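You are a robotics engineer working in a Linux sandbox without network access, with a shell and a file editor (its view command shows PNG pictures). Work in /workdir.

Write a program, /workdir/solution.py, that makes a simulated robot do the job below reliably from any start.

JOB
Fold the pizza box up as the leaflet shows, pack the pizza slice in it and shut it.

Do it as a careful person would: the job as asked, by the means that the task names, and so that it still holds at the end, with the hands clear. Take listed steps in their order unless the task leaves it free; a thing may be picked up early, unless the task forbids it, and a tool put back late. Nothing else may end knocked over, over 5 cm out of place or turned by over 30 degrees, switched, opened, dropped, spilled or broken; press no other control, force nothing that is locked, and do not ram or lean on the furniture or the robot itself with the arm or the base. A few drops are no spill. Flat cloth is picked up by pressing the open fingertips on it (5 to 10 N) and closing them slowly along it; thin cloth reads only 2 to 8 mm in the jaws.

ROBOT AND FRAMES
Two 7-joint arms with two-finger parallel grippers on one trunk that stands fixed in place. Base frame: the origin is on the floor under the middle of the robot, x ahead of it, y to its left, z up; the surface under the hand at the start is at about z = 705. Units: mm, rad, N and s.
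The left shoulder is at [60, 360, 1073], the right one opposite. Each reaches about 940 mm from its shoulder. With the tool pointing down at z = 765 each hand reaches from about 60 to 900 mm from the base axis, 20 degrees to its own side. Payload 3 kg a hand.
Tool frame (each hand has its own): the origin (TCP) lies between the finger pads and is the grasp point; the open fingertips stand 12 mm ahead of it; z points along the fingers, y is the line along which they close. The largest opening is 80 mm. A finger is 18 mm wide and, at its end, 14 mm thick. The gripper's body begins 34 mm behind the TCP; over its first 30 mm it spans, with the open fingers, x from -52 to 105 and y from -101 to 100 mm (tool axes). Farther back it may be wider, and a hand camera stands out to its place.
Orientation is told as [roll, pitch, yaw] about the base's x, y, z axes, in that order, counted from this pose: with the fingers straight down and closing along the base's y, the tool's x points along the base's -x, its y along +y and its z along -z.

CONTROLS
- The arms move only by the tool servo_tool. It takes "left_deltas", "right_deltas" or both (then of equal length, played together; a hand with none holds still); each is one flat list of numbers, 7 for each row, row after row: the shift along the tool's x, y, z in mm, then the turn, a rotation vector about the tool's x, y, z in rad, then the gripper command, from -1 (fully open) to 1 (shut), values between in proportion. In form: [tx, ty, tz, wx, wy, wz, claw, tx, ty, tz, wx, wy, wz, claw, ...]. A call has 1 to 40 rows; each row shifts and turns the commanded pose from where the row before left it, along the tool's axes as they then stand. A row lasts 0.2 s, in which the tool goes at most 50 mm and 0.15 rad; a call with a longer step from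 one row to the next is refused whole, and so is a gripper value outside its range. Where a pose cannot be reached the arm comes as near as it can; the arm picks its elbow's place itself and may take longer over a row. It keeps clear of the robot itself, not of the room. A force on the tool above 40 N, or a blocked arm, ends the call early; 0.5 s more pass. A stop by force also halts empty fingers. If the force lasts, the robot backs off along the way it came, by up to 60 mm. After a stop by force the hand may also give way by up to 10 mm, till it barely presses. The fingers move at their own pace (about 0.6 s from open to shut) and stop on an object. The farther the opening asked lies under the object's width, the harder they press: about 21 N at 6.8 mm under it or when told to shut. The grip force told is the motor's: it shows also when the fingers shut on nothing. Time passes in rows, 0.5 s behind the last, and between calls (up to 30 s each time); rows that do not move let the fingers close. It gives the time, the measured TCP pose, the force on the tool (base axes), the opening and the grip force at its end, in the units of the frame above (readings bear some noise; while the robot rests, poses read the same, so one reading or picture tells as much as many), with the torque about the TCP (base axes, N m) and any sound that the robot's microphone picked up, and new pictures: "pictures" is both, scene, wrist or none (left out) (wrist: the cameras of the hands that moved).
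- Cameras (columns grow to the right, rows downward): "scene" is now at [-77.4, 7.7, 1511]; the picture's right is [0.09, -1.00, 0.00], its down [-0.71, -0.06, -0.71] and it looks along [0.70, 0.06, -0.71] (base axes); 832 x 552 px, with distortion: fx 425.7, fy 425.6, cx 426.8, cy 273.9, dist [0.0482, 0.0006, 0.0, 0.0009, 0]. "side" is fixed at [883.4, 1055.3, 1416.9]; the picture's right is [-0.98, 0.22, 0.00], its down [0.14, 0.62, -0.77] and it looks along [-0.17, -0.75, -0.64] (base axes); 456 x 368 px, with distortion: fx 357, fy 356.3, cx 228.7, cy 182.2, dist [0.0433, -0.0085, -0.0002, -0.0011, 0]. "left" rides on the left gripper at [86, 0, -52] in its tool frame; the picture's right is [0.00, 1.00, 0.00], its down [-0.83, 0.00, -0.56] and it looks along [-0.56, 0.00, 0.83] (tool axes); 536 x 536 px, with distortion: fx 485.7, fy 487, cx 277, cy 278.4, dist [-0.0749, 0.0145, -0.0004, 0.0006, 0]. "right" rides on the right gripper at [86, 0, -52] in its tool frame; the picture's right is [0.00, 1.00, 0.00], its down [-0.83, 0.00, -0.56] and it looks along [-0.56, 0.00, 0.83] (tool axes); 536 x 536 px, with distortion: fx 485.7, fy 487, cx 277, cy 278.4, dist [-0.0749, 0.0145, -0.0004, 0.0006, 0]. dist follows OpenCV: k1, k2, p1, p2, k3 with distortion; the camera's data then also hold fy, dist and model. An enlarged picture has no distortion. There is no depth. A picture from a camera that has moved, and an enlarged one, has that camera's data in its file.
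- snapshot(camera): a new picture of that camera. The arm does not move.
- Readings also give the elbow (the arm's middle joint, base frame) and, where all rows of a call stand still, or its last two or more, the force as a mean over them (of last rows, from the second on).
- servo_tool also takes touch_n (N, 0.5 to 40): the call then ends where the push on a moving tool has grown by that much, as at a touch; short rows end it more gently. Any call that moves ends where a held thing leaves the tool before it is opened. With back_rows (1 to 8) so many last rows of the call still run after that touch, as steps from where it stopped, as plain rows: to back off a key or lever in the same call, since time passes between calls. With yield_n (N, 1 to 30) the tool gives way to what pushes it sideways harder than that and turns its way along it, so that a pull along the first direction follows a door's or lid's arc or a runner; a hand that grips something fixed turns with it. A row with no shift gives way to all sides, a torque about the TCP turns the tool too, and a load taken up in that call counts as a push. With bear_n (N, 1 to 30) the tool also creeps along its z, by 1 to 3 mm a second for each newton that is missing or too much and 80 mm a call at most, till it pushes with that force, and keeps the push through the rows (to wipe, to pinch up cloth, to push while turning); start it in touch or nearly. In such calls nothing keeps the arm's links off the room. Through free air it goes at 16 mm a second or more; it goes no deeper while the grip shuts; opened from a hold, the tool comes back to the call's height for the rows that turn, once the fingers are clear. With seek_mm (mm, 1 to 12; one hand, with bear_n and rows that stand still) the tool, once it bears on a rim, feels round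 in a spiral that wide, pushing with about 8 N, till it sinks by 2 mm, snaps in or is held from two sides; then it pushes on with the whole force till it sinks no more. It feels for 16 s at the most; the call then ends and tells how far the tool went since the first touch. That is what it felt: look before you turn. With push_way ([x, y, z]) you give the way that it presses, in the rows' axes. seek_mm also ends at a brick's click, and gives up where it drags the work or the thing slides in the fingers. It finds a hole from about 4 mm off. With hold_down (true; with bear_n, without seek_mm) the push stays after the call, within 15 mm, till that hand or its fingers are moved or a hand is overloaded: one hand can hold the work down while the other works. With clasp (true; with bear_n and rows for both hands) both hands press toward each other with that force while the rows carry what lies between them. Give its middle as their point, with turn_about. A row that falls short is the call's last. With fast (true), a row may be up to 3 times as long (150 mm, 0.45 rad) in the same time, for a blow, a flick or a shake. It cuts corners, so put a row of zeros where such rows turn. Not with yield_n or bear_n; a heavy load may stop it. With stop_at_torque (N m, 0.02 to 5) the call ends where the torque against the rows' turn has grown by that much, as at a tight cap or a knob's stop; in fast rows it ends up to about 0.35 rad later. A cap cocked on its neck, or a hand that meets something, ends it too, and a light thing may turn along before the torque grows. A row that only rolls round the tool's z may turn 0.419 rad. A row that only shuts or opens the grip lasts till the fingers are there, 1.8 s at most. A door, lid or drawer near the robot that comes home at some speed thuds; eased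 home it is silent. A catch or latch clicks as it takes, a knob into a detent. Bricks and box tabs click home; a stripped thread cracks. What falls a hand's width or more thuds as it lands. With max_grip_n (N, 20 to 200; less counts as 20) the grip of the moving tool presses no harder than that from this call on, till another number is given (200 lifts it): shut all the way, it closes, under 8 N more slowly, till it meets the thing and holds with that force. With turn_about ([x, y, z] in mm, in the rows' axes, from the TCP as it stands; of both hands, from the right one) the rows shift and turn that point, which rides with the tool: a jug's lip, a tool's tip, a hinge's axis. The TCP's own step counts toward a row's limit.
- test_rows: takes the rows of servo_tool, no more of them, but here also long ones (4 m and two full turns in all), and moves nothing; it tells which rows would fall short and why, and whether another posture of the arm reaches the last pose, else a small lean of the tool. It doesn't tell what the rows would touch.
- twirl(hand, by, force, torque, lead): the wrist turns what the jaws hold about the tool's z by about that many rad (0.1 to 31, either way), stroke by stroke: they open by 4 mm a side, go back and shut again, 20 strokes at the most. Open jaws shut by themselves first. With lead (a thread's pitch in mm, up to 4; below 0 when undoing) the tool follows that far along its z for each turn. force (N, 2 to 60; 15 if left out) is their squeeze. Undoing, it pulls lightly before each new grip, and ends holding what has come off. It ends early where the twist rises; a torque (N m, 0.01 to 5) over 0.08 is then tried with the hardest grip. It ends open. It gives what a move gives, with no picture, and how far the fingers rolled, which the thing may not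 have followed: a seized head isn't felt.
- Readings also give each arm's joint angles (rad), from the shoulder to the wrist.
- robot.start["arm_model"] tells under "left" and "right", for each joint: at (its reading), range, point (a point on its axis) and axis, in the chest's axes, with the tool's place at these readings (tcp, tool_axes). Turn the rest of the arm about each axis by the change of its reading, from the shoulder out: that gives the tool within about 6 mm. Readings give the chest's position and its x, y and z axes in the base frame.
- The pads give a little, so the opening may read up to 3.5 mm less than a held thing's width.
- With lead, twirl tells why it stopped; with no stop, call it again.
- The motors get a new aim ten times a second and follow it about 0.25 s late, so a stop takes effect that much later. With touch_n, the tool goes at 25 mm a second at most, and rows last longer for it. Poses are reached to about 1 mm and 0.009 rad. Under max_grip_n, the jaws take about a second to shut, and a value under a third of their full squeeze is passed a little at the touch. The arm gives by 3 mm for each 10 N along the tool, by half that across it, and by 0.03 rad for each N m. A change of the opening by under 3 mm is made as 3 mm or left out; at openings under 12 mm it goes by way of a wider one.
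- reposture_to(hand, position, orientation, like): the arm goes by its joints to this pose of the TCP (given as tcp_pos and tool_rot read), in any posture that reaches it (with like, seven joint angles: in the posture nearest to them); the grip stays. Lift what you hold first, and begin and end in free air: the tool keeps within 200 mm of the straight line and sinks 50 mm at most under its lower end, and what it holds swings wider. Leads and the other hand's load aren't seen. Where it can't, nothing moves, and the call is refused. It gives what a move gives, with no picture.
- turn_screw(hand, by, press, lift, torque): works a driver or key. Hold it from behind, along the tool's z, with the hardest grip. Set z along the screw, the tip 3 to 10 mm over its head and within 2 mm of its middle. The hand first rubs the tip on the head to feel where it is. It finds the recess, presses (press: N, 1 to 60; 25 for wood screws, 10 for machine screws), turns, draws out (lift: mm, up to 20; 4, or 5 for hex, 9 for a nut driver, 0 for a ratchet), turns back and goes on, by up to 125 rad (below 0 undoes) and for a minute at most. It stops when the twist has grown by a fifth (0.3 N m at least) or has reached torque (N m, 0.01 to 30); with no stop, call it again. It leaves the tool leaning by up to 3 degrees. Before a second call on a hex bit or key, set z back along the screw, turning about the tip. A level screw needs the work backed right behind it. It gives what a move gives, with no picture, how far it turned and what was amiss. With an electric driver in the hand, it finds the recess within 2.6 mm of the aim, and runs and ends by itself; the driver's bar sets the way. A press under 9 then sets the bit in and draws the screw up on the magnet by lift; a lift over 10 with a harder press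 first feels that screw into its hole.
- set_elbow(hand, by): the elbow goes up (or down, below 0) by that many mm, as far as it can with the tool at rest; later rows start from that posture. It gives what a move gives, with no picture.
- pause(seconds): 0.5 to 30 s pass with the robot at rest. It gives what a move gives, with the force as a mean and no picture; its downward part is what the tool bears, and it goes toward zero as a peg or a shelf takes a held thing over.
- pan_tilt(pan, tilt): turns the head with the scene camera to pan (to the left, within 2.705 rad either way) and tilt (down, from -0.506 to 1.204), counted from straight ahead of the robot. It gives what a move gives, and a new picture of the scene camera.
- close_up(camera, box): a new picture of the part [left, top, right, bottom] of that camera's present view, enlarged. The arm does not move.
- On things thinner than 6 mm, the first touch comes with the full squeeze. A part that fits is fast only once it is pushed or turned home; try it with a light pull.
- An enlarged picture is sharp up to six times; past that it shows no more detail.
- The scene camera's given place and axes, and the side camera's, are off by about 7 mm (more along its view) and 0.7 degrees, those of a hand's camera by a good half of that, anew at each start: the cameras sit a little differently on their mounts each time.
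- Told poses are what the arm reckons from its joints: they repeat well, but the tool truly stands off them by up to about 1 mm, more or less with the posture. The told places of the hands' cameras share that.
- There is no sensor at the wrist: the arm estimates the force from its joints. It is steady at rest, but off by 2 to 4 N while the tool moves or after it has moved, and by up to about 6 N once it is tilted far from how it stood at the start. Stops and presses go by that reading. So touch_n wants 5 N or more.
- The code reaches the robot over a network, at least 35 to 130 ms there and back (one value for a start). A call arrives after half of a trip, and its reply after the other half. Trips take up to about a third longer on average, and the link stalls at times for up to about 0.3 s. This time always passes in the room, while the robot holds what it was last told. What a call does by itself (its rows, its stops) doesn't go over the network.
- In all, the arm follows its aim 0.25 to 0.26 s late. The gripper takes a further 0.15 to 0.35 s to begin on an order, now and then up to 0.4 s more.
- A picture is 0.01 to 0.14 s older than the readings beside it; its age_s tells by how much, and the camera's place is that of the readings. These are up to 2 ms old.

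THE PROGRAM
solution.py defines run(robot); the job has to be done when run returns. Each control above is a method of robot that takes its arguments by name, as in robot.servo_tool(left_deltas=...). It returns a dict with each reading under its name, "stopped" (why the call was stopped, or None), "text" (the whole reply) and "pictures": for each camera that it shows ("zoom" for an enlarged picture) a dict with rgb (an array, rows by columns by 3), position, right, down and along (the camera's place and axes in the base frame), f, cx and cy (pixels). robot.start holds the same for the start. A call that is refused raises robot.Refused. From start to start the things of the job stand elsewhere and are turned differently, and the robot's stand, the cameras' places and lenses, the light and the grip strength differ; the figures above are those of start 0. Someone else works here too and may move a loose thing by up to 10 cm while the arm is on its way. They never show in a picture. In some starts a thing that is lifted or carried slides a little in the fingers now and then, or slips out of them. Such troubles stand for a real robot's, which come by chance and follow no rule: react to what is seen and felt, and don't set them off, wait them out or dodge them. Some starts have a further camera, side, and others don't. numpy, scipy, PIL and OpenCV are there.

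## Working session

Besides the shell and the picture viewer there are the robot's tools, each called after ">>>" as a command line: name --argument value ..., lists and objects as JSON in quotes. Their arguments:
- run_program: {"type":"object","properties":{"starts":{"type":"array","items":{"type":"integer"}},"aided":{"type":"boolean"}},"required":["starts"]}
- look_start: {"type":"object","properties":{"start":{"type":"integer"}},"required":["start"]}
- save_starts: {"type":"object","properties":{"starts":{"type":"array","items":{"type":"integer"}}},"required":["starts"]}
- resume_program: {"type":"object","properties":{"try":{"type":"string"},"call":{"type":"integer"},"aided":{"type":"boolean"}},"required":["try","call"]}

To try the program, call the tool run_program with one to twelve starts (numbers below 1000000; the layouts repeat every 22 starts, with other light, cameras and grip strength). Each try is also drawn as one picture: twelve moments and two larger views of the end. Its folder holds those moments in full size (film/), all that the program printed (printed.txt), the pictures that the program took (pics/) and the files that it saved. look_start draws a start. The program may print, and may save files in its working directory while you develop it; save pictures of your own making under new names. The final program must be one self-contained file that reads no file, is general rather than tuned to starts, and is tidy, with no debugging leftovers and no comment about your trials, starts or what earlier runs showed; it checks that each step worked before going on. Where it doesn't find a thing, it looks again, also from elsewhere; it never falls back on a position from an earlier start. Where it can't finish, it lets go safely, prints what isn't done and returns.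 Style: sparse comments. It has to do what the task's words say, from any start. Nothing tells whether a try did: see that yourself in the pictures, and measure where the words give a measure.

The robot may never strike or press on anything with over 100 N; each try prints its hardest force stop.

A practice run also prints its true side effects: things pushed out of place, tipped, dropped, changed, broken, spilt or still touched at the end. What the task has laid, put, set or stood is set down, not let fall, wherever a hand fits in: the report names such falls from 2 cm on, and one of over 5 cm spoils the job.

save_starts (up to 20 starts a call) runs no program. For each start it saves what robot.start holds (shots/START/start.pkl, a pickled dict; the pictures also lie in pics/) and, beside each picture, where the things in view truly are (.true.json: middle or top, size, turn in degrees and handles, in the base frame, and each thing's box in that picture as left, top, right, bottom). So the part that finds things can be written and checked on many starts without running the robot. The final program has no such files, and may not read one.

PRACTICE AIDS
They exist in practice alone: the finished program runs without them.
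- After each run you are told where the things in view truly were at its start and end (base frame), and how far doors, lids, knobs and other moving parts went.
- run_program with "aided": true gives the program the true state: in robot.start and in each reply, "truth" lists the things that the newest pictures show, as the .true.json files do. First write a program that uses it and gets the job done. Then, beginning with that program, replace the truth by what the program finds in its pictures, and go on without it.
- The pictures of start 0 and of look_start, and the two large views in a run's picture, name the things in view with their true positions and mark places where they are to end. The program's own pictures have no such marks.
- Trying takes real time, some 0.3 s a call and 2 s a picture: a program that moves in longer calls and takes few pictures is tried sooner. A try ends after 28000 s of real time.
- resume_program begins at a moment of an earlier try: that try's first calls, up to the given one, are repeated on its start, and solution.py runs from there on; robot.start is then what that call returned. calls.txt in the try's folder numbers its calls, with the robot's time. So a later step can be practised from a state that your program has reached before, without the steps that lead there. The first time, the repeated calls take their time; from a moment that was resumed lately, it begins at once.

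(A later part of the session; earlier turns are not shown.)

```bash
cd /workdir; cat src/d_job.py
```

```text
# ---------------------------------------------------------------- the job

MIDDLE = vec(650, 150, 0)

# name: point on the crease, way to the free edge, length, the tool's axes for prying and for pushing
EDGES = {
    'near': (vec(-76.5, -35, 0), -U, 59.3, ori(-90, 5, 2), ori(-90, 0, 2)),
    'far': (vec(76.5, -35, 0), U, 59.3, ori(-90, -5, 2), ori(-90, 0, 2)),
    'top': (vec(0, -136.5, 0), -V, 61, ori(0, 0, 5), ori(0)),
    'near_wing': (vec(-72, 234, 0), -U, 50.5, ori(-90, 5, 5), ori(-90, 0, 5)),
    'far_wing': (vec(72, 234, 0), U, 50.5, ori(-90, -5, 5), ori(-90, 0, 5)),
    'flap': (vec(0, 271, 0), V, 49.5, ori(0, 0, -5), ori(-90, 0, 10))}

# hand, point on the card, the tool's axes, opening
ON_INNER = 'right', vec(0, -168, 3), ori(90, 0, -15), OPEN
ON_INNER_END = 'right', vec(0, -182, 3), ori(90, 0, -18), OPEN
ON_LID = 'left', vec(0, 160, 3), ori(-90, 0, 24), OPEN
OVER_TRAY = 'right', vec(0, 152, 3), ori(90, 0, -25), 44
ON_WALL = 'right', vec(86, -66, 62), ori(90, 0, -28), OPEN

# hand, the v looked at, the tool's yaw and lean
FROM_BEHIND = 'left', 90, -90, 0
FROM_FRONT = 'right', -60, 90, 0
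AT_LID = 'left', 240, -90, 0
AT_FLAP = 'left', 245, 0, 12
AT_BACK = 'left', 150, 0, 12
AT_TRAY = 'right', 0, 0, 14
AT_INNER = 'right', -95, 0, 12
HAND_BODY = vec(*[(x, y, z) for x in (-40, 40) for y in (-105, 105) for z in range(-270, 0, 60)])
BACK_CREASE = vec(0, 74.1, 1.5)
SLICE_WIDTH = 35.3


def close(pose, other, mm, degrees):
    return np.hypot(*(pose - other)[:2]) < mm and abs(sin(pose[2] - other[2])) < sin(degrees)


def roomiest(yaws, spare):
    """The pose of the box that leaves the most to spare; spare(spot) lists the margins in mm."""
    x, y, yaw = np.meshgrid(np.arange(450, 780, 5.0), np.arange(-100, 350, 5.0), yaws)

    def spot(u, v):
        return x + 1j * y + (u + 1j * v) * np.exp(1j * np.radians(yaw))

    best = (np.exp(-np.array(spare(spot)) / 12).sum(0) + 0.003 * np.abs(yaw)).argmin()
    return vec(x.flat[best], y.flat[best], yaw.flat[best])


def tray_place(plate, edge):
    """Where both hands reach the sides and ears, clear of the plate."""
    left, right, plate = (complex(*p) for p in (SHOULDER['left'], SHOULDER['right'], plate))
    return roomiest(np.arange(-15, 11, 2.5), lambda spot: [
        780 - abs(spot(47, -38) - right), 780 - abs(spot(146, -35) - left), abs(spot(-150, -35) - left) - 320,
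        *[abs(spot(*p) - plate) - 95 for p in ((-72, -200), (72, -200), (0, -240))],
        abs(spot(0, -290) - plate) - 75, spot(0, 0).imag - 125, 825 - abs(spot(0, 63) - right),
        *[spot(-62, v).real - edge for v in (-182, 160)]])


def lid_place(plate, edge):
    """Where the right hand can hold the lid down while the left one reaches its wings."""
    left, right, plate = (complex(*p) for p in (SHOULDER['left'], SHOULDER['right'], plate))
    return roomiest([5], lambda spot: [
        820 - abs(spot(-13, 152) - right), 780 - abs(spot(86, -66) - right), abs(spot(-130, 234) - left) - 330,
        *[abs(spot(u, -76) - plate) - 115 for u in (-77, 0, 77)], spot(0, 0).imag - max(plate.imag + 100, 30),
        *[spot(*p).real - edge for p in ((-80, -74), (-80, 74), (-60, 234))], edge + 210 - spot(0, 0).real])


class Job(Rig):

    def __init__(self, robot):
        super().__init__(robot)
        self.mounts = {hand: np.zeros(6) for hand in HANDS}
        self.folds = dict.fromkeys(PANELS, 0.0)
        self.plate = self.edge = self.holding = self.last_look = None

    def steps(self):
        return [('finding the blank, the plate and the table edge', self.survey),
                ('sliding the blank to where both hands reach', self.place_blank),
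                ('the near side', lambda: self.fold_side('near')),
                ('the far side', lambda: self.fold_side('far')),
                ('the far back ear', lambda: self.fold_ear('far_back', ON_INNER_END, -90, 148)),
                ('the near back ear', lambda: self.fold_ear('near_back', ON_INNER_END, -90, 148)),
                ('the near front ear', lambda: self.fold_ear('near_front', ON_LID, 90, 145)),
                ('the far front ear', lambda: self.fold_ear('far_front', ON_LID, 90, 145)),
                ('the front wall', self.raise_front),
                ('the inner wall', self.roll_inner),
                ('moving the tray to where both hands reach', self.hold_lid),
                ('the near wing', lambda: self.fold_wing('near_wing')),
                ('the far wing', lambda: self.fold_wing('far_wing')),
                ('the flap', self.fold_flap),
                ('the back wall', self.raise_back),
                ('packing the slice', self.pack),
                ('shutting the lid', self.shut)]

    # ------------------------------------------------------------ looking

    def view(self, hand):
        view = View(self.robot.snapshot(camera=hand)['pictures'][hand], hand, self.mounts[hand])
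        other = self.measured(OTHER[hand])
        view.hide(other.place + HAND_BODY @ other.axes.T)
        return view

    def go(self, hand, v, yaw, lean, distance=400, pose=None):
        """Take a hand to where its camera looks at the box (or at the thing at pose)."""
        R = turn(0, 0, yaw) @ ori(0, lean)
        clear = 240 if hand == 'left' and self.folds['back'] else 150
        self.swing(hand, self.at(v * V, R, LENS + distance * GAZE, pose, gap=OPEN), clear)

    def look(self, hand, *where, **how):
        self.go(hand, *where, **how)
        return self.view(hand)

    def locate(self, view, unsure=(), span=130, twist=35):
        """Follow the box from where it was; where that fits badly, search round about."""
        unsure = [*unsure, *(name for name in ('front', 'back') if 0 < self.folds[name] < 80)]
        only = sorted(set(PANELS) - family(unsure))
        pose, quality = fit([view], self.pose, self.folds, only, near=True)
        if quality < 0.85:
            found = search(view, self.pose, self.folds, only, span, twist)
            if found[1] > min(max(quality + 0.1, 0.78), quality + 0.45):
                pose, quality = found
        if quality > 0.45:
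            self.pose = pose
        view.learn(self.pose, self.folds)
        return quality

    def see(self, lookout, **limits):
        """Find the box anew, and the angle of each named panel, up to its limit."""
        self.last_look = lookout, limits
        hand, v, yaw, lean = lookout
        unsure = [name for name in limits if self.folds[name] > 45]
        for aside, distance in ((0, 400), (20, 480), (-20, 480)):
            view = self.look(hand, v, yaw + aside, lean, distance)
            if self.locate(view, unsure, *((24, 5) if self.holding else ())) > 0.45 or self.holding:
                break
        else:
            raise Trouble('the box is not to be seen')
        for name, limit in limits.items():
            self.folds[name] = read_angle(view, self.pose, self.folds, name, np.arange(limit, -1, -2.0))
        return view

    def watch(self):
        """Make sure, with the left hand's camera as it stands, that the box has not been moved."""
        before = self.pose
        if self.locate(self.view('left')) < 0.25 or not close(self.pose, before, 9, 3):
            raise Trouble('the box has been moved')

    def survey(self):
        self.pose = MIDDLE
        if self.locate(self.view('left'), span=170) < 0.6:
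            self.see(FROM_BEHIND)
        self.plate = self.edge = None
        for back, y in ((70, -180), (140, -150), (10, -250), (30, -90)):
            view = self.look('right', 0, 0, 19, 420, pose=(self.pose[0] - back, y, 0))
            piece = find_slice(view, PLATE_FLOOR)
            if self.plate is None and piece is not None:
                self.plate = find_plate(view, piece)
            if self.plate is not None:
                self.edge = find_table_edge(view, self.plate)
            if self.edge:
                return
        raise Trouble('the plate or the edge of the table is not to be seen')

    def calibrate(self):
        """Work out how the cameras sit on the hands, from views of the blank from three sides."""
        views = [self.look(*lookout) for lookout in (
            ('left', 170, 60, 0), ('left', 130, -15, 12), FROM_BEHIND,
            ('right', -110, -45, 12), ('right', -70, 15, 12), FROM_FRONT)]
        mounts = dict(self.mounts)
        pose, quality = fit(views, self.pose, self.folds, PANELS, mounts)
        if quality < 0.5:
            raise Trouble('the views of the blank do not agree')
        self.pose, self.mounts = pose, mounts

    # ------------------------------------------------------------ holding and shifting

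    def hold(self, spot, force):
        """One hand keeps the card down; the hand that did so before stays till it is needed."""
        hand, point, R, gap = spot
        if self.holding is not spot:
            self.press(hand, point, R, force, gap)
        elif abs(self.force(hand)[2] - force) > 7:
            self.bear_down(hand, force, True)
        self.holding = spot

    def slide(self, goal):
        spots = {'left': (vec(0, 215, 3), ori(-90)), 'right': (vec(-45, -100, 3), ori(0, -15))}
        for hand, (point, R) in spots.items():
            self.press(hand, point, R, 8, gap=0, stay=False)
        change = 1.08 * (goal - self.pose)  # the fingertips slip a little on the card
        count = int(max(np.hypot(*change[:2]) + 4 * abs(change[2]), 12) // 12)
        poses = [self.pose + change * i / count for i in range(1, count + 1)]
        ways = {hand: [self.at(vec(*point[:2], self.tip(hand)[2]), R, pose=pose) for pose in poses]
                for hand, (point, R) in spots.items()}
        self.pose = goal
        self.play(ways, bear_n=8)
        self.go(*FROM_FRONT)

    def place_blank(self):
        goal = tray_place(self.plate, self.edge)
        for _ in range(4):
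            self.see(FROM_BEHIND)
            if close(self.pose, goal, 12, 3):
                self.calibrate()
                self.hold(ON_INNER, 25)
                return self.watch()
            self.slide(goal)
        raise Trouble('the blank does not follow the hands')

    def place_tray(self):
        """Drag the tray by its front wall."""
        goal, wall = lid_place(self.plate, self.edge), vec(0, -70.6, 26)
        self.holding = None
        for _ in range(3):
            self.see(FROM_BEHIND)
            if close(self.pose, goal, 15, 6):
                return
            self.swing('right', self.at(wall, ori(0), gap=30), 110)
            self.watch()
            self.pinch('right', self.at(wall, ori(0)), 30, (7, 11))
            self.pose = goal
            self.move('right', self.at(wall + 0.5 * Z, ori(0), step=12), self.at(wall, ori(0)))
            self.let_go('right', 24, 70)
        raise Trouble('the tray does not follow the hand')

    def hold_lid(self):
        self.place_tray()
        self.see(AT_LID)
        self.hold(OVER_TRAY, 24)
        self.watch()

    # ------------------------------------------------------------ folding

    def pry(self, hand, name, to=75):
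        """Raise a flat panel by the friction of the shut fingers on its edge."""
        crease, way, length, R, _ = EDGES[name]
        face = vec(0, -14 * np.sign(R[:, 1] @ way), 12)

        def at(r, z, step=40):
            return self.at(crease + r * way + z * Z, R, face, gap=0, step=step)

        self.swing(hand, at(length + 10, 80), 100)
        self.move(hand, at(length + 7, 10, 25), at(length + 6, -3, 2))
        z = floor = self.tip(hand, face)[2]
        self.move(hand, at(length + 6, z, 1.5), at(length + 3, z, 1.5))
        idle = self.force(hand) @ way
        for r in length - np.arange(0, 20, 1.5):
            z -= max(0, self.tip(hand, face)[2] - floor - 0.3)
            self.move(hand, at(r, z, 1.5))
            if self.force(hand) @ way - idle > 9:
                break
        arm = length - 3
        self.move(hand, *[at(r - arm * (1 - cos(t)), z + arm * sin(t), 1.5 if t <= 10 else 2.5)
                          for t in range(5, to + 1, 5)])
        self.move(hand, *[at((length + 4) * cos(t), (length + 4) * sin(t), 10)
                          for t in np.linspace(to - 10, 30, 4)], at(length + 15, 32))
        self.folds[name] = 0.45 * to

    def push(self, hand, name, to, seconds, force=0):
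        """Bend a raised panel well past upright and keep it there; card springs back by two fifths."""
        crease, way, length, _, R = EDGES[name]
        start = min(self.folds[name], 34)
        depth = min(length / 4, length * sin(start) - 8)
        side = -np.round(R.T @ way)

        def at(r, t, out=0, step=40):
            touch = side * (14 + depth / 3 if side[1] else 9.5) + TIP - depth * Z
            if t > 108:
                touch, r = side * (14 if side[1] else 6) + TIP, r - 0.9 * depth
            radial, normal = way * cos(t) + Z * sin(t), Z * cos(t) - way * sin(t)
            return self.at(crease + r * radial + 1.5 * (Z - normal) + out * way, R, touch, gap=0, step=step)

        self.swing(hand, at(length, start + 15, 30), 90)
        self.move(hand, at(length, start + 15, 30, 15), at(length, start, 12, 10))
        self.move(hand, *[at(length - 1, t, step=5) for t in np.linspace(start, to, 16)])
        if force:
            self.bear(hand, force, 15)
            if not 13 < self.tip(hand)[2] < 34:
                self.folds[name] = 60
                raise Trouble('the fingers did not bear on the panel')
        self.pause(seconds)
        self.folds[name] = rest = 0.6 * (to + 0.4 * force)
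        self.move(hand, *[at(length, t, step=8) for t in np.linspace(to, rest - 15, 7)],
                  at(length, rest - 15, 20))

    def stand_up(self, name, lookout, *pushing):
        """Pry a panel off the table if it still lies there, then push it over."""
        if self.folds[name] < 16:
            self.pry(lookout[0], name)
            self.expect(name, lookout, 16)
        self.push(lookout[0], name, *pushing)

    def expect(self, name, lookout, least):
        self.see(lookout, **{name: self.folds[name]})
        if self.folds[name] < least:
            raise Trouble(f'the panel has stayed at {self.folds[name]:.0f} degrees')

    def fold_side(self, name):
        self.hold(ON_INNER, 25)
        self.stand_up(name, FROM_BEHIND, 138, 6, 24)
        self.folds.update({name + '_front': -11, name + '_back': -11})  # bent out by the floor
        self.see(FROM_BEHIND)

    def fold_ear(self, name, held_at, yaw, to):
        self.hold(held_at, 12)
        hand = OTHER[held_at[0]]
        side, hinge = PANELS[name][:2]
        grip = vec(*np.sign(hinge) * (127.5, 114.7), 1.5)
        held = placed(name, {side: 90})[0].T @ ori(yaw)

        def at(angle, upright=89):
            R, t = placed(name, {side: upright, name: angle})
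            return self.at(R @ grip + t, R @ held, TCP)

        start, rest = self.folds[name], 0.6 * to
        self.pinch(hand, at(start, self.folds[side]), 40)
        self.move(hand, at(start), *map(at, np.linspace(start, to, 20)))
        self.pause(8)
        self.folds[name] = rest
        self.move(hand, *map(at, np.linspace(to, rest, 8)), at(rest, self.folds[side]))
        self.let_go(hand, 24)

    def raise_front(self):
        """Stand the inner wall up, then pull the front wall up by it."""
        self.hold(ON_LID, 22)
        if not self.folds['top']:
            self.see(AT_INNER)
        self.stand_up('top', AT_INNER, 140, 8)
        self.see(AT_INNER)
        held = placed('inner', {'top': 90})[0].T @ ori(0)

        def at(front, slope, step=40):
            R, t = placed('inner', {'front': front, 'top': (slope - front) / 2, 'inner': (slope - front) / 2})
            return self.at(R @ vec(0, -190, 1.5) + t, R @ held, TCP, step=step)

        self.pinch('right', at(0, 80), 60)
        self.move('right', *[at(93 * s, 78 + 34 * s, 5) for s in np.linspace(0, 1, 13)])
        self.pause(8)
        self.folds.update(front=50, top=29, inner=29)
        self.move('right', *[at(front, 112) for front in np.linspace(93, 55, 5)])
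        self.let_go('right', 40, 40)

    def roll_inner(self):
        """One finger backs the front wall while the other rolls the inner wall down into the slots."""
        self.last_look = FROM_BEHIND, {}
        self.hold(ON_LID, 22)

        def at(v, z, lean, gap, step=40):
            return self.at(vec(0, v, z), ori(0, 0, -lean), vec(0, -gap / 2, 12), gap=gap, step=step)

        def move(*way, **options):
            self.move('right', *way, may_slip=True, **options)

        def seat(opening):
            move(*[at(-77, 22, 0, opening)] * 6)
            self.bear('right', 26, 18, may_slip=True)
            move(self.aim['right'].but(up=9, gap=opening + 4))
            self.sync('right')

        self.swing('right', at(-180, 110, 40, 45), 130)
        move(at(-165, 58, 40, 45, 20), max_grip_n=200)
        for v, z, lean in ((-122, 41, 42), (-98, 43, 46), (-77, 45, 46), (-76.5, 52, 20), (-76.5, 55, 0)):
            move(at(v, z, lean, 45, 5))
        for force in (10, 15):
            self.bear('right', force, may_slip=True)
        move(self.aim['right'].but(up=9))
        self.sync('right')
        move(*[at(-76, 22, 0, gap) for gap in range(42, 17, -3)])
        for opening in (13, 10, 10.6, 9.5, 10, 10.3):
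            move(*[at(-76, 22, 0, min(self.gap('right') - 3, 18)).but(gap=0)] * 4)
            for _ in range(5):  # rocking walks the tabs over the floor
                gap = self.gap('right')
                if gap < 10 or self.clicks:
                    break
                move(*[at(-76, 22, lean, max(gap - 2 - i / 3, 9.4)).but(gap=0)
                       for i, lean in enumerate((2, 4, 6, 8, 10, 12, 12, 12, 9, 6, 3, 0, 0, 0))])
            seat(opening)
            if self.clicks:
                break
        else:
            move(*[at(-79, 26, 0, gap) for gap in range(20, OPEN + 1, 10)], at(-79, 90, 0, OPEN, 15))
            raise Trouble('the tabs do not click into the slots')
        if opening < 13:
            seat(13)
        self.folds.update(near=89, far=89, near_front=90, far_front=90, front=90, top=90, inner=90)
        self.let_go('right', 24, 70)
        self.swing('right', self.at(vec(0, -90, 120), ori(0), gap=30), 110)

    def fold_wing(self, name):
        self.hold(OVER_TRAY, 24)
        self.stand_up(name, AT_LID, 160, 8)
        self.expect(name, AT_LID, 80)

    def fold_flap(self):
        """The flap stays short of square: it is what wedges the lid shut."""
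        self.hold(OVER_TRAY, 24)
        self.stand_up('flap', AT_FLAP, 115, 6)
        self.expect('flap', AT_FLAP, 54)

    def lid_slope(self):
        R, t = placed('lid', self.folds)
        _, v, z = R @ vec(0, 271, 1.5) + t - BACK_CREASE
        return np.degrees(np.arctan2(z, v))

    def behind_lid(self, u, slope, out, R, tool, step):
        """An open hand at the lid's far edge, where that has turned about the back crease."""
        point = BACK_CREASE + u * U + 197 * (V * cos(slope) + Z * sin(slope)) + out * V
        return self.at(point, R, tool, gap=OPEN, step=step)

    def hoist_lid(self):
        """Lift the lid by a wing, so that it stays high enough for a finger to get under it."""
        wing, start = self.folds['near_wing'], self.folds['back']
        held = placed('near_wing', {'near_wing': 90})[0].T @ ori(-90, 0, 3)

        def at(back):
            R, t = placed('near_wing', {'near_wing': wing - back / 8, 'back': back})
            return self.at(R @ vec(-109, 212, 1.5) + t, turn(-back / 3, 0, 0) @ R @ held, TCP, step=8)

        self.pinch('left', at(start), 30)
        self.move('left', *map(at, np.linspace(start, 60, 13)))
        self.pause(5)
        self.folds.update(back=17, lid=6)
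        self.move('left', *map(at, np.linspace(60, 24, 5)))
        self.let_go('left', 30)

    def raise_back(self):
        self.swivel.update(left=20, right=50)
        self.go(*AT_LID)
        self.hold(ON_WALL, 18)
        self.go(*FROM_BEHIND)
        self.watch()
        if self.folds['back'] < 10:
            self.hoist_lid()
            self.expect('back', AT_BACK, 10)

        def at(slope, out=0, step=8):
            R = ori(-90, 0, np.interp(slope, (20, 85), (30, 20)))
            return self.behind_lid(86, slope, out, R, vec(-11, 0, 0), step)

        start = max(self.lid_slope() - 10, 10)
        self.swing('left', at(start, 50), 240)
        self.move('left', at(start, 50, 25), at(start, 12, 12), *map(at, np.linspace(start, 91, 13)))
        self.pause(6)
        self.folds.update(back=36, lid=8)
        self.move('left', *[at(slope, step=15) for slope in np.linspace(91, 38, 5)], at(36, 40, 40))
        self.expect('back', AT_BACK, 24)

    # ------------------------------------------------------------ packing and shutting

    def packed(self):
        piece = find_slice(self.see(AT_TRAY), 3)
        if piece is None:
            return False
        B, o = frame(self.pose)
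        corners = (on_table(piece, vec((-51, 0, 0), (51, 25, 0), (51, -25, 0))) - o) @ B
        return bool((np.abs(corners[:, :2]) < 74).all())

    def slice_floor(self, piece):
        return PLATE_FLOOR if np.linalg.norm(piece[:2] - self.plate) < 60 else 0

    def seek_slice(self):
        for dx, dy, distance in ((0, 0, 340), (-60, 0, 460), (-60, -110, 440), (-60, 110, 440)):
            view = self.look('right', 0, 0, 12, distance, pose=(*self.plate + (dx, dy), 0))
            piece = find_slice(view, PLATE_FLOOR)
            if piece is not None:
                plate = find_plate(view, piece)
                self.plate = self.plate if plate is None else plate
                return piece
        raise Trouble('the slice is not to be seen')

    def over_slice(self):
        """Go to above the slice and see that it lies still; gives its pose and the grip, by its place along it."""
        piece = self.seek_slice()
        for _ in range(4):
            floor, facing = self.slice_floor(piece), 0 if cos(piece[2]) > -0.2 else 180
            grip = self.at(vec(8, 0, floor + 28.5), ori(facing), TCP, piece, gap=SLICE_WIDTH + 16)
            self.swing('right', grip.but(up=70), 100)
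            seen = find_slice(self.view('right'), floor)
            if seen is not None and close(seen, piece, 3, 3):
                return (seen + piece) / 2 if abs(seen - piece)[2] < 3 else seen, floor, facing
            piece = self.seek_slice() if seen is None else seen
        raise Trouble('the slice does not lie still')

    def take_slice(self):
        """Held back from the opening asked, the jaws would crush it: they stop clear and make their least step."""
        piece, floor, facing = self.over_slice()
        along, clear, step = 8, SLICE_WIDTH + 0.7, 2
        for _ in range(6):
            grip = self.at(vec(along, 0, floor + 28.5), ori(facing), TCP, piece)
            self.move('right', grip.but(gap=SLICE_WIDTH + 16, step=20), may_slip=True, max_grip_n=200)
            self.move('right', grip.but(gap=clear))
            self.pause(0.5)
            loose = self.gap('right')
            self.move('right', grip.but(gap=min(loose, clear) - step), may_slip=True)
            if self.grip_force() > 1:
                return grip, facing
            if self.gap('right') > loose - 1:
                step += 0.4
            else:
                along += 1.3
            self.move('right', grip.but(gap=SLICE_WIDTH + 16), may_slip=True)
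        raise Trouble('the jaws closed beside the slice')

    def grip_force(self):
        """The reading is noisy, so it is taken as a mean."""
        readings = []
        for _ in range(4):
            self.pause(0.5)
            readings.append(self.now['right_gripper_force'])
        return np.mean(readings)

    def holds_slice(self):
        return self.now['right_gripper_force'] > 0.6 and not self.now['stopped'] or self.grip_force() > 0.35

    def carry(self, *way):
        for aim in way:
            for _ in range(5):
                self.move('right', aim, may_slip=True)
                arrived = not self.now['stopped']
                if not self.holds_slice():
                    raise Trouble('the slice has slipped out of the jaws')
                if arrived:
                    break

    def set_down(self, place):
        self.carry(place.but(up=10, step=15))
        self.move('right', place.but(step=4), may_slip=True)
        self.move('right', place.but(gap=SLICE_WIDTH + 11), may_slip=True)
        self.move('right', *[place.but(gap=SLICE_WIDTH + 11)] * 2, place.but(up=90, step=20))

    def pack(self):
        self.holding = None
        self.swivel['right'] = 30
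        self.go(*FROM_BEHIND)
        if self.packed():
            return
        grip, facing = self.take_slice()
        place = self.at(vec(8 * cos(facing), 3, 32), ori(facing), TCP)
        try:
            self.carry(grip.but(up=20, step=7), grip.but(up=80, step=15), place.but(up=82, step=20))
            self.watch()
        except Trouble:
            if self.holds_slice():
                self.carry(self.aim['right'].at_least(115), grip.but(up=80, step=20))
                self.set_down(grip)
            raise
        self.set_down(place)
        if not self.packed():
            raise Trouble('the slice is not in the box')

    def shut(self):
        self.hold(ON_WALL, 18)
        self.watch()

        def behind(slope, out=0, step=8):
            R = ori(0, 0, np.interp(slope, (40, 85), (42, 36)))
            return self.behind_lid(0, slope, out, R, vec(0, -57, 0), step)

        def on_lid(lid, r):
            (Q, t), R = placed('lid', {'back': 90, 'lid': lid}), ori(0, 0, 37)
            point = Q @ vec(0, 133 + r, -7 * abs(R[:, 1] @ Q[:, 2])) + t
            return self.at(point, R, vec(0, -47, 12), step=4)

        def astride(lid, step=40):
            """One fingertip behind the back wall, the other on the lid."""
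            return self.at(vec(0, 76.3, 48), ori(0, 0, 10 + 0.94 * (90 - lid)), vec(0, 40, 11.5), step=step)

        def on_flap(lid, flap, r, off=0, step=40):
            (Q, t), R = placed('flap', {'back': 90, 'lid': lid, 'flap': flap}), ori(90, 0, -40)
            return self.at(Q @ vec(0, 271 + r, -off - 8 * abs(R[:, 0] @ Q[:, 2])) + t, R, gap=0, step=step)

        start = self.lid_slope() - 13
        self.swing('left', behind(start, 40), 240)
        self.move('left', behind(start, 15, 25), *map(behind, np.linspace(start, 85, 7)))
        self.move('left', *[on_lid(*x) for x in ((0, 110), (15, 90), (30, 79), (43, 79))])
        self.holding = None
        self.move('right', self.at(vec(86, -74, 76), ori(90, 0, -28), step=5),
                  self.at(vec(86, -125, 100), ori(90, 0, -35), step=15),
                  self.at(vec(0, -135, 140), ori(90, 0, -40), gap=0, step=20))
        self.sync('right')
        self.move('left', on_lid(52, 79), astride(61, 4))
        self.move('right', on_flap(61, 52, 35, 10, 15),
                  *[on_flap(61, flap, 35, step=4) for flap in np.linspace(52, 116, 8)])
        for lid, flap, r in ((65, 115, 33), (68, 114, 29), (72, 109, 22), (75, 105, 16)):
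            self.play({'left': [astride(lid)] * 2, 'right': [on_flap(lid, flap, r)] * 2})
        self.move('right', on_flap(75, 105, 16, 20, 5), self.at(vec(0, -130, 130), ori(90, 0, -30), step=20))
        self.move('left', *map(astride, np.linspace(75, 91, 9)))
        self.pause(8)
        self.folds.update(back=88, lid=92, flap=88, near_wing=90, far_wing=90)
        last = self.aim['left']
        away = frame(self.pose)[0] @ V
        self.move('left', Aim(last.place + 4 * away + 15 * Z, last.axes, step=3),
                  Aim(last.place + 10 * away + 120 * Z, last.axes, step=20))
        self.go(*FROM_FRONT)
        self.pause(3)
        self.expect('lid', FROM_BEHIND, 86)

    # ------------------------------------------------------------ when a step fails

    def free_hands(self):
        """Let go of what is pinched and lift both hands clear."""
        self.holding = None
        for hand in HANDS:
            self.sync(hand)
            if self.now[hand + '_gripper_force'] > 1 and self.gap(hand) > 1:
                self.move(hand, self.aim[hand].but(gap=min(self.gap(hand) + 14, OPEN)), may_slip=True)
        self.play({hand: [self.aim[hand].but(up=30, step=8), self.aim[hand].but(up=30).at_least(250)]
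                   for hand in HANDS}, may_slip=True)
        self.strained.update(HANDS)

    def recover(self):
        self.free_hands()
        if self.last_look:
            self.go(*FROM_FRONT)
            self.go(*FROM_BEHIND)
            lookout, limits = self.last_look
            self.see(lookout, **limits)
        if self.folds['front'] == 90 and not close(self.pose, lid_place(self.plate, self.edge), 30, 10):
            self.place_tray()


def attempt(job, step, tries=4):
    for i in range(tries):
        try:
            if i:
                job.recover()
            step()
            return True
        except (Trouble, job.robot.Refused) as trouble:
            print(f'  {trouble}')
    return False


def run(robot):
    job = Job(robot)
    steps = job.steps()
    for i, (name, step) in enumerate(steps):
        if not attempt(job, step):
            try:
                job.free_hands()
            except (Trouble, robot.Refused) as trouble:
                print(f'  {trouble}')
            print('Not done:', '; '.join(name for name, _ in steps[i:]))
            return
    print('The box is folded, packed and shut.')
```

```bash
cd /workdir; cat src/c_rig.py; cat src/dbg.py
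```

```text
# ---------------------------------------------------------------- moving

TCP, TIP = vec(0, 0, 0), vec(0, 0, 12)
LENS, GAZE = vec(86, 0, -52), vec(-0.56, 0, 0.83)
OPEN = 80


class Aim(NamedTuple):
    """A pose of the TCP, with the opening to ask for and the length of the rows that lead there."""
    place: np.ndarray
    axes: np.ndarray
    gap: float = None
    step: float = 40

    def but(self, up=0, **changes):
        return self._replace(place=self.place + up * Z, **changes)

    def at_least(self, height):
        return self.but(up=max(0, TABLE + height - self.place[2]), step=40)

    def heading(self, hand):
        """The yaw, counted within the range of that arm's wrist."""
        x, y = self.place[:2] - SHOULDER[hand]
        least = np.degrees(np.arctan2(y, x)) - (225 if hand == 'left' else 135)
        z, w = Rotation.from_matrix(self.axes @ DOWN).as_quat()[2:]
        return (np.degrees(2 * np.arctan2(z, w)) - least) % 360 + least


def twist(start, end):
    return Rotation.from_matrix(start.axes.T @ end.axes).as_rotvec()


def elbow_motion(model, joints, hand):
    """How far the elbow is swung outward, and the joint motion that swings it on with the tool at rest."""
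    R, t, points, axes = np.eye(3), np.zeros(3), [], []
    for point, axis, change in zip(np.array(model['point']), np.array(model['axis']), joints - model['at']):
        points.append(R @ point + t)
        axes.append(R @ axis)
        Q = turn(*axis * np.degrees(change))
        R, t = R @ Q, t + R @ (point - Q @ point)
    points, axes = np.array(points), np.array(axes)
    line, elbow = points[4] - points[0], points[3] - points[0]
    line *= (-1 if hand == 'left' else 1) / np.linalg.norm(line)
    motion = np.linalg.svd(np.c_[np.cross(points, axes) / 300, axes].T)[2][-1]
    shift = motion[:3] @ np.cross(axes[:3], points[3] - points[:3])
    outward = np.cross(line, Z)
    swivel = np.degrees(np.arctan2(elbow @ outward, elbow @ np.cross(outward, line)))
    return swivel, motion * np.sign(shift @ np.cross(line, elbow))


class Rig:
    """Leads the hands along lists of aims, given in the frame of the box."""

    def __init__(self, robot):
        self.robot, self.now = robot, robot.start
        self.pose = None
        self.aim = {hand: self.measured(hand).but(gap=min(self.gap(hand), OPEN)) for hand in HANDS}
        self.strained = set()
        self.swivel = {'left': 36, 'right': 14}
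        self.clicks = 0

    def measured(self, hand):
        R = Rotation.from_euler('xyz', self.now[hand + '_tool_rot']).as_matrix() @ DOWN
        return Aim(vec(*self.now[hand + '_tcp_pos']), R)

    def sync(self, hand):
        self.aim[hand] = self.measured(hand).but(gap=self.aim[hand].gap)

    def gap(self, hand):
        return self.now[hand + '_finger_gap']

    def tip(self, hand, tool=TIP):
        (B, o), now = frame(self.pose), self.measured(hand)
        return B.T @ (now.place + now.axes @ tool - o)

    def force(self, hand):
        return frame(self.pose)[0].T @ self.now[hand + '_contact_force']

    def at(self, point, R, tool=TIP, pose=None, **how):
        """The aim that puts a point of the tool on a point of the box (or of the thing at pose)."""
        B, o = frame(self.pose if pose is None else pose)
        return Aim(o + B @ (point - R @ tool), B @ R, **how)

    def rows(self, hand, way):
        rows = [self.aim[hand]]
        for aim in way:
            last = rows[-1]
            shift, w = aim.place - last.place, twist(last, aim)
            count = np.ceil(max(np.linalg.norm(shift) / aim.step, np.linalg.norm(w) / 0.13, 1) - 1e-6)
            gap = last.gap if aim.gap is None else aim.gap
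            rows += [Aim(last.place + s * shift, last.axes @ turn(*np.degrees(s * w)), gap)
                     for s in np.arange(1, count + 1) / count]
        return rows[1:]

    def play(self, ways, may_slip=False, **options):
        rows = {hand: self.rows(hand, way) for hand, way in ways.items()}
        count = max(map(len, rows.values()))
        for first in range(0, count, 40):
            before, deltas = dict(self.aim), {hand + '_deltas': [] for hand in rows}
            for i in range(first, min(first + 40, count)):
                for hand in rows:
                    last, aim = before[hand], rows[hand][min(i, len(rows[hand]) - 1)]
                    row = *last.axes.T @ (aim.place - last.place), *twist(last, aim), 1 - aim.gap / 40
                    deltas[hand + '_deltas'] += map(float, row)
                    before[hand] = aim
            self.now = self.robot.servo_tool(**deltas, pictures='none', **options)
            self.aim = before
            self.clicks += self.now['text'].count('click')
            short = max(np.linalg.norm(self.measured(hand).place - self.aim[hand].place) for hand in rows)
            stretched = 'out of reach' in self.now['text']
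            if self.now['stopped'] or stretched or 'bear_n' in options:
                for hand in rows:
                    self.sync(hand)
                    self.strained.add(hand)
            if self.now['stopped']:
                if may_slip and 'held thing' in self.now['text']:
                    return
                raise Trouble(self.now['stopped'])
            if stretched and short > 8 and 'bear_n' not in options:
                raise Trouble('the arm does not reach')

    def move(self, hand, *way, **options):
        self.play({hand: way}, **options)

    def pause(self, seconds):
        self.now = self.robot.pause(seconds=seconds)

    def keep_elbow(self, hand):
        """The arms do not avoid each other; with the elbows out, their forearms stay apart."""
        model, joints = self.robot.start['arm_model'][hand], np.array(self.now[hand + '_joint angles'])
        way = self.swivel[hand] - elbow_motion(model, joints, hand)[0]
        if -25 < way < 12 or joints[1] < 0.2:  # drawn in, the shoulder would turn the wrong way round
            return
        low, high = np.array(model['range']).T
        path = []
        for _ in range(120):
            swivel, motion = elbow_motion(model, joints, hand)
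            joints = joints + 0.04 * np.sign(way) * motion
            if way * (self.swivel[hand] - swivel) < 0 or (joints < low).any() or (joints > high).any():
                break
            path.append(joints)
        place = {'position': self.now[hand + '_tcp_pos'], 'orientation': self.now[hand + '_tool_rot']}
        for joints in path[::-20][::-1]:
            self.now = self.robot.reposture_to(hand=hand, like=joints.tolist(), **place)
            self.sync(hand)

    def swing(self, hand, goal, height=150):
        """Up, over and round to above a goal, no lower than height."""
        if hand in self.strained:
            start = self.aim[hand].but(up=25, step=13)
            self.move(hand, start, start.at_least(height))
            self.sync(hand)
        start, goal = self.aim[hand].at_least(height), goal.at_least(height)
        a, b = start.heading(hand), goal.heading(hand)
        between = [Aim(start.place + s * (goal.place - start.place), ori(a + s * (b - a)), goal.gap)
                   for s in np.linspace(0, 1, int(abs(b - a) // 100) + 2)[1:-1]]
        self.move(hand, start, *between, goal)
        if hand in self.strained:
            self.sync(hand)
            self.strained.discard(hand)
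        self.keep_elbow(hand)

    def bear(self, hand, force, rows=12, **options):
        self.move(hand, *[self.aim[hand]] * rows, bear_n=force, **options)

    def bear_down(self, hand, force, stay):
        self.bear(hand, force, 8, hold_down=stay, push_way=(-self.aim[hand].axes[2]).tolist())

    def press(self, hand, point, R, force, gap=OPEN, stay=True):
        """Put the fingertips on the card and bear down."""
        lowest = 8 * abs(R[2, 0]) + (gap / 2 + 13) * abs(R[2, 1])
        spot = self.at(point + lowest * Z, R, gap=gap)
        self.swing(hand, spot.but(up=100))
        self.move(hand, spot.but(up=12, step=25), spot.but(up=1, step=5))
        self.bear_down(hand, force, stay)
        if abs(self.tip(hand)[2] - lowest - point[2]) > 9:
            raise Trouble('the fingers did not come to rest on the card')

    def pinch(self, hand, grip, opening, thickness=(1.2, 5)):
        """Come down astride a standing panel and shut the jaws on it."""
        self.swing(hand, grip.but(up=45, gap=opening), 110)
        self.move(hand, grip.but(up=45, step=40), grip.but(step=20), grip.but(gap=0), max_grip_n=20)
        self.move(hand, *[grip] * 3)
        if not thickness[0] < self.gap(hand) < thickness[1]:
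            raise Trouble('the jaws did not close on the card')

    def let_go(self, hand, opening, rise=50):
        here = self.aim[hand].but(gap=opening)
        self.move(hand, *[here] * 3, here.but(up=rise))


# ================================================================ test only
import pickle, sys
np.set_printoptions(suppress=True)
TRUE={'left side':'near','right side':'far','left front ear':'near_front','left back ear':'near_back','right front ear':'far_front','right back ear':'far_back','front wall':'front','wall top':'top','inner wall':'inner','back wall':'back','lid':'lid','lid flap':'flap','left lid wing':'near_wing','right lid wing':'far_wing'}
OPT=dict(last=99,fix=False,trace=(9,16),state=None)
def true_state(r):
    T={t['name']:t for t in r.get('truth') or []}; a={TRUE[n[10:]]:t['now'] for n,t in T.items() if n[10:] in TRUE and 'now' in t}
    P=[(vec(*PANELS[TRUE[n[10:]]][1]),vec(*t['pivot'][:2])) for n,t in T.items() if n[10:] in TRUE and (TRUE[n[10:]] in('near','far','front','back') or (TRUE[n[10:]] in('lid','flap') and abs(a.get('back',99))+abs(a.get('lid',99))<5))]
    pose=None
    if 'pizza box' in T: P.append((vec(0,0),vec(*T['pizza box']['centre'][:2])))
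    if len(P)>1:
        X,Y=np.array([p[0] for p in P]),np.array([p[1] for p in P]); x,y=X-X.mean(0),Y-Y.mean(0)
        w=np.degrees(np.arctan2((x[:,0]*y[:,1]-x[:,1]*y[:,0]).sum(),(x*y).sum())); pose=vec(*Y.mean(0)-turn(0,0,w)[:2,:2]@X.mean(0),w)
    return T,a,pose
def f1(x): return ','.join(f'{v:.1f}' for v in x)
class Proxy:
    def __init__(s,r): s.r=r; s.start=r.start; s.Refused=r.Refused; s.n=0; s.log=open('log.txt','w'); s.tr=open('trace.txt','w'); s.trace=False; s.said={}; s.angles={}; s.shot=r.start
    def note(s,*x): print(*x,file=s.tr,flush=True)
    def __getattr__(s,name):
        def call(**k):
            if s.trace and name=='servo_tool': k['pictures']='both'
            r=getattr(s.r,name)(**k); s.n+=1; s.shot=r if name=='snapshot' else s.shot; s.log.write(r['text']+'\n\n'); s.log.flush()
            f=sys._getframe(1); N=[]
            while f:
                if f.f_code.co_name not in('play','move','<lambda>','attempt','run','<module>','main'): N.append(f.f_code.co_name)
                f=f.f_back
            ex=' | '.join(l for l in r['text'].split('\n') if not l.startswith(('t:','left','right_','right joints','chest','head','stops so')))
            T,a,p=true_state(r); new={n:v for n,v in a.items() if abs(v-s.said.get(n,0))>1.5}; s.said.update(new); s.angles.update(a)
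            hs=[h for h in HANDS if h+'_deltas' in k] ; j=s.job
            s.note(s.n,r.get('t',''),name[:4],'<'.join(N[:2]),*[f"{h[0]} tip {f1(frame(j.pose)[0].T@(vec(*r[h+'_tcp_pos'])+Rotation.from_euler('xyz',r[h+'_tool_rot']).as_matrix()@DOWN@TIP-frame(j.pose)[1]))} F {f1(frame(j.pose)[0].T@r[h+'_contact_force'])} g {r[h+'_finger_gap']} {r[h+'_gripper_force']}N" for h in hs],*[f'{n}={v:.0f}' for n,v in new.items()],'' if p is None else '@'+f1(p),'!'+ex[:150] if ex.strip() and name!='snapshot' else '')
            return r
        return call
class Job(Job):
    def __init__(s,robot):
        robot=Proxy(robot); robot.job=s; super().__init__(robot); s.k=0
        if OPT['state']:
            s.__dict__.update(eval(OPT['state'],dict(array=np.array,np=np))); s.holding=globals().get(s.holding or ''); s.strained=set(HANDS); s.last_look=None
    def steps(s):
        def wrap(i,f):
            def g():
                s.robot.trace=i in OPT['trace']; print(f'[{i}]',end=' '); s.robot.note('STEP',i)
                st={k:getattr(s,k) for k in('pose','mounts','folds','plate','edge','swivel','clicks')}; st['holding']=next((k for k,v in globals().items() if v is s.holding and v is not None),None); st['first']=i
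                print(i,s.robot.n,s.now['t'],repr(st).replace('\n',''),file=open('states.txt','a'))
                f()
            return g
        return [(n,wrap(i,f)) for i,(n,f) in enumerate(super().steps())][getattr(s,'first',0):OPT['last']+1]
    def view(s,hand):
        v=super().view(hand); s.k+=1; T,a,p=true_state(s.robot.shot)
        pickle.dump(dict(pic=s.robot.shot['pictures'][hand],hand=hand,mount=s.mounts[hand],pose=s.pose,holding=s.holding and s.holding[0],folds=dict(s.folds),look=s.last_look,T=T,a=a,p=p,by=sys._getframe(2).f_code.co_name,n=s.robot.n),open(f'v{s.robot.n:03d}.pkl','wb'))
        return v
    def off(s,p): return f1([*(frame(p)[0].T[:2,:2]@(s.pose-p)[:2]),s.pose[2]-p[2]]) if p is not None else '?'
    def see(s,lookout,**ranges):
        v=super().see(lookout,**ranges); T,a,p=true_state(s.robot.shot); a=s.robot.angles
        tr={n:a.get(n,0)+(a.get('inner',0) if n=='top' else 0.7*(a.get('lid',0)-s.folds['lid']) if n=='back' else 0) for n in ranges}
        txt=' '.join(f"{n}={s.folds[n]:.0f}/{tr[n]:.0f}" for n in ranges)+f' ({s.off(p)} q{agreement(v,s.pose,s.folds):.1f})'
        print(txt,end=' '); s.robot.note('  SEE',txt)
        if OPT['fix']:
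            for n in ranges:
                if abs(tr[n]-s.folds[n])>8: s.folds[n]=tr[n]
            if p is not None and s.mounts['left'].any() and (np.hypot(*(s.pose-p)[:2])>5 or abs(s.pose[2]-p[2])>2): s.pose=p
        return v
    def watch(s):
        try: super().watch()
        finally: T,a,p=true_state(s.robot.shot); print(f'W({s.off(p)})',end=' '); s.robot.note('  WATCH',s.off(p))
    def survey(s):
        super().survey(); T=true_state(s.robot.shot)[0]; print('edge',round(s.edge),'plate',s.plate.round(),T.get('pizza plate',{}).get('centre'),end=' ')
    def calibrate(s):
        super().calibrate(); print('cal',s.off(true_state(s.robot.shot)[2]),'at',s.pose.round(),end=' '); s.robot.note(s.mounts)
```

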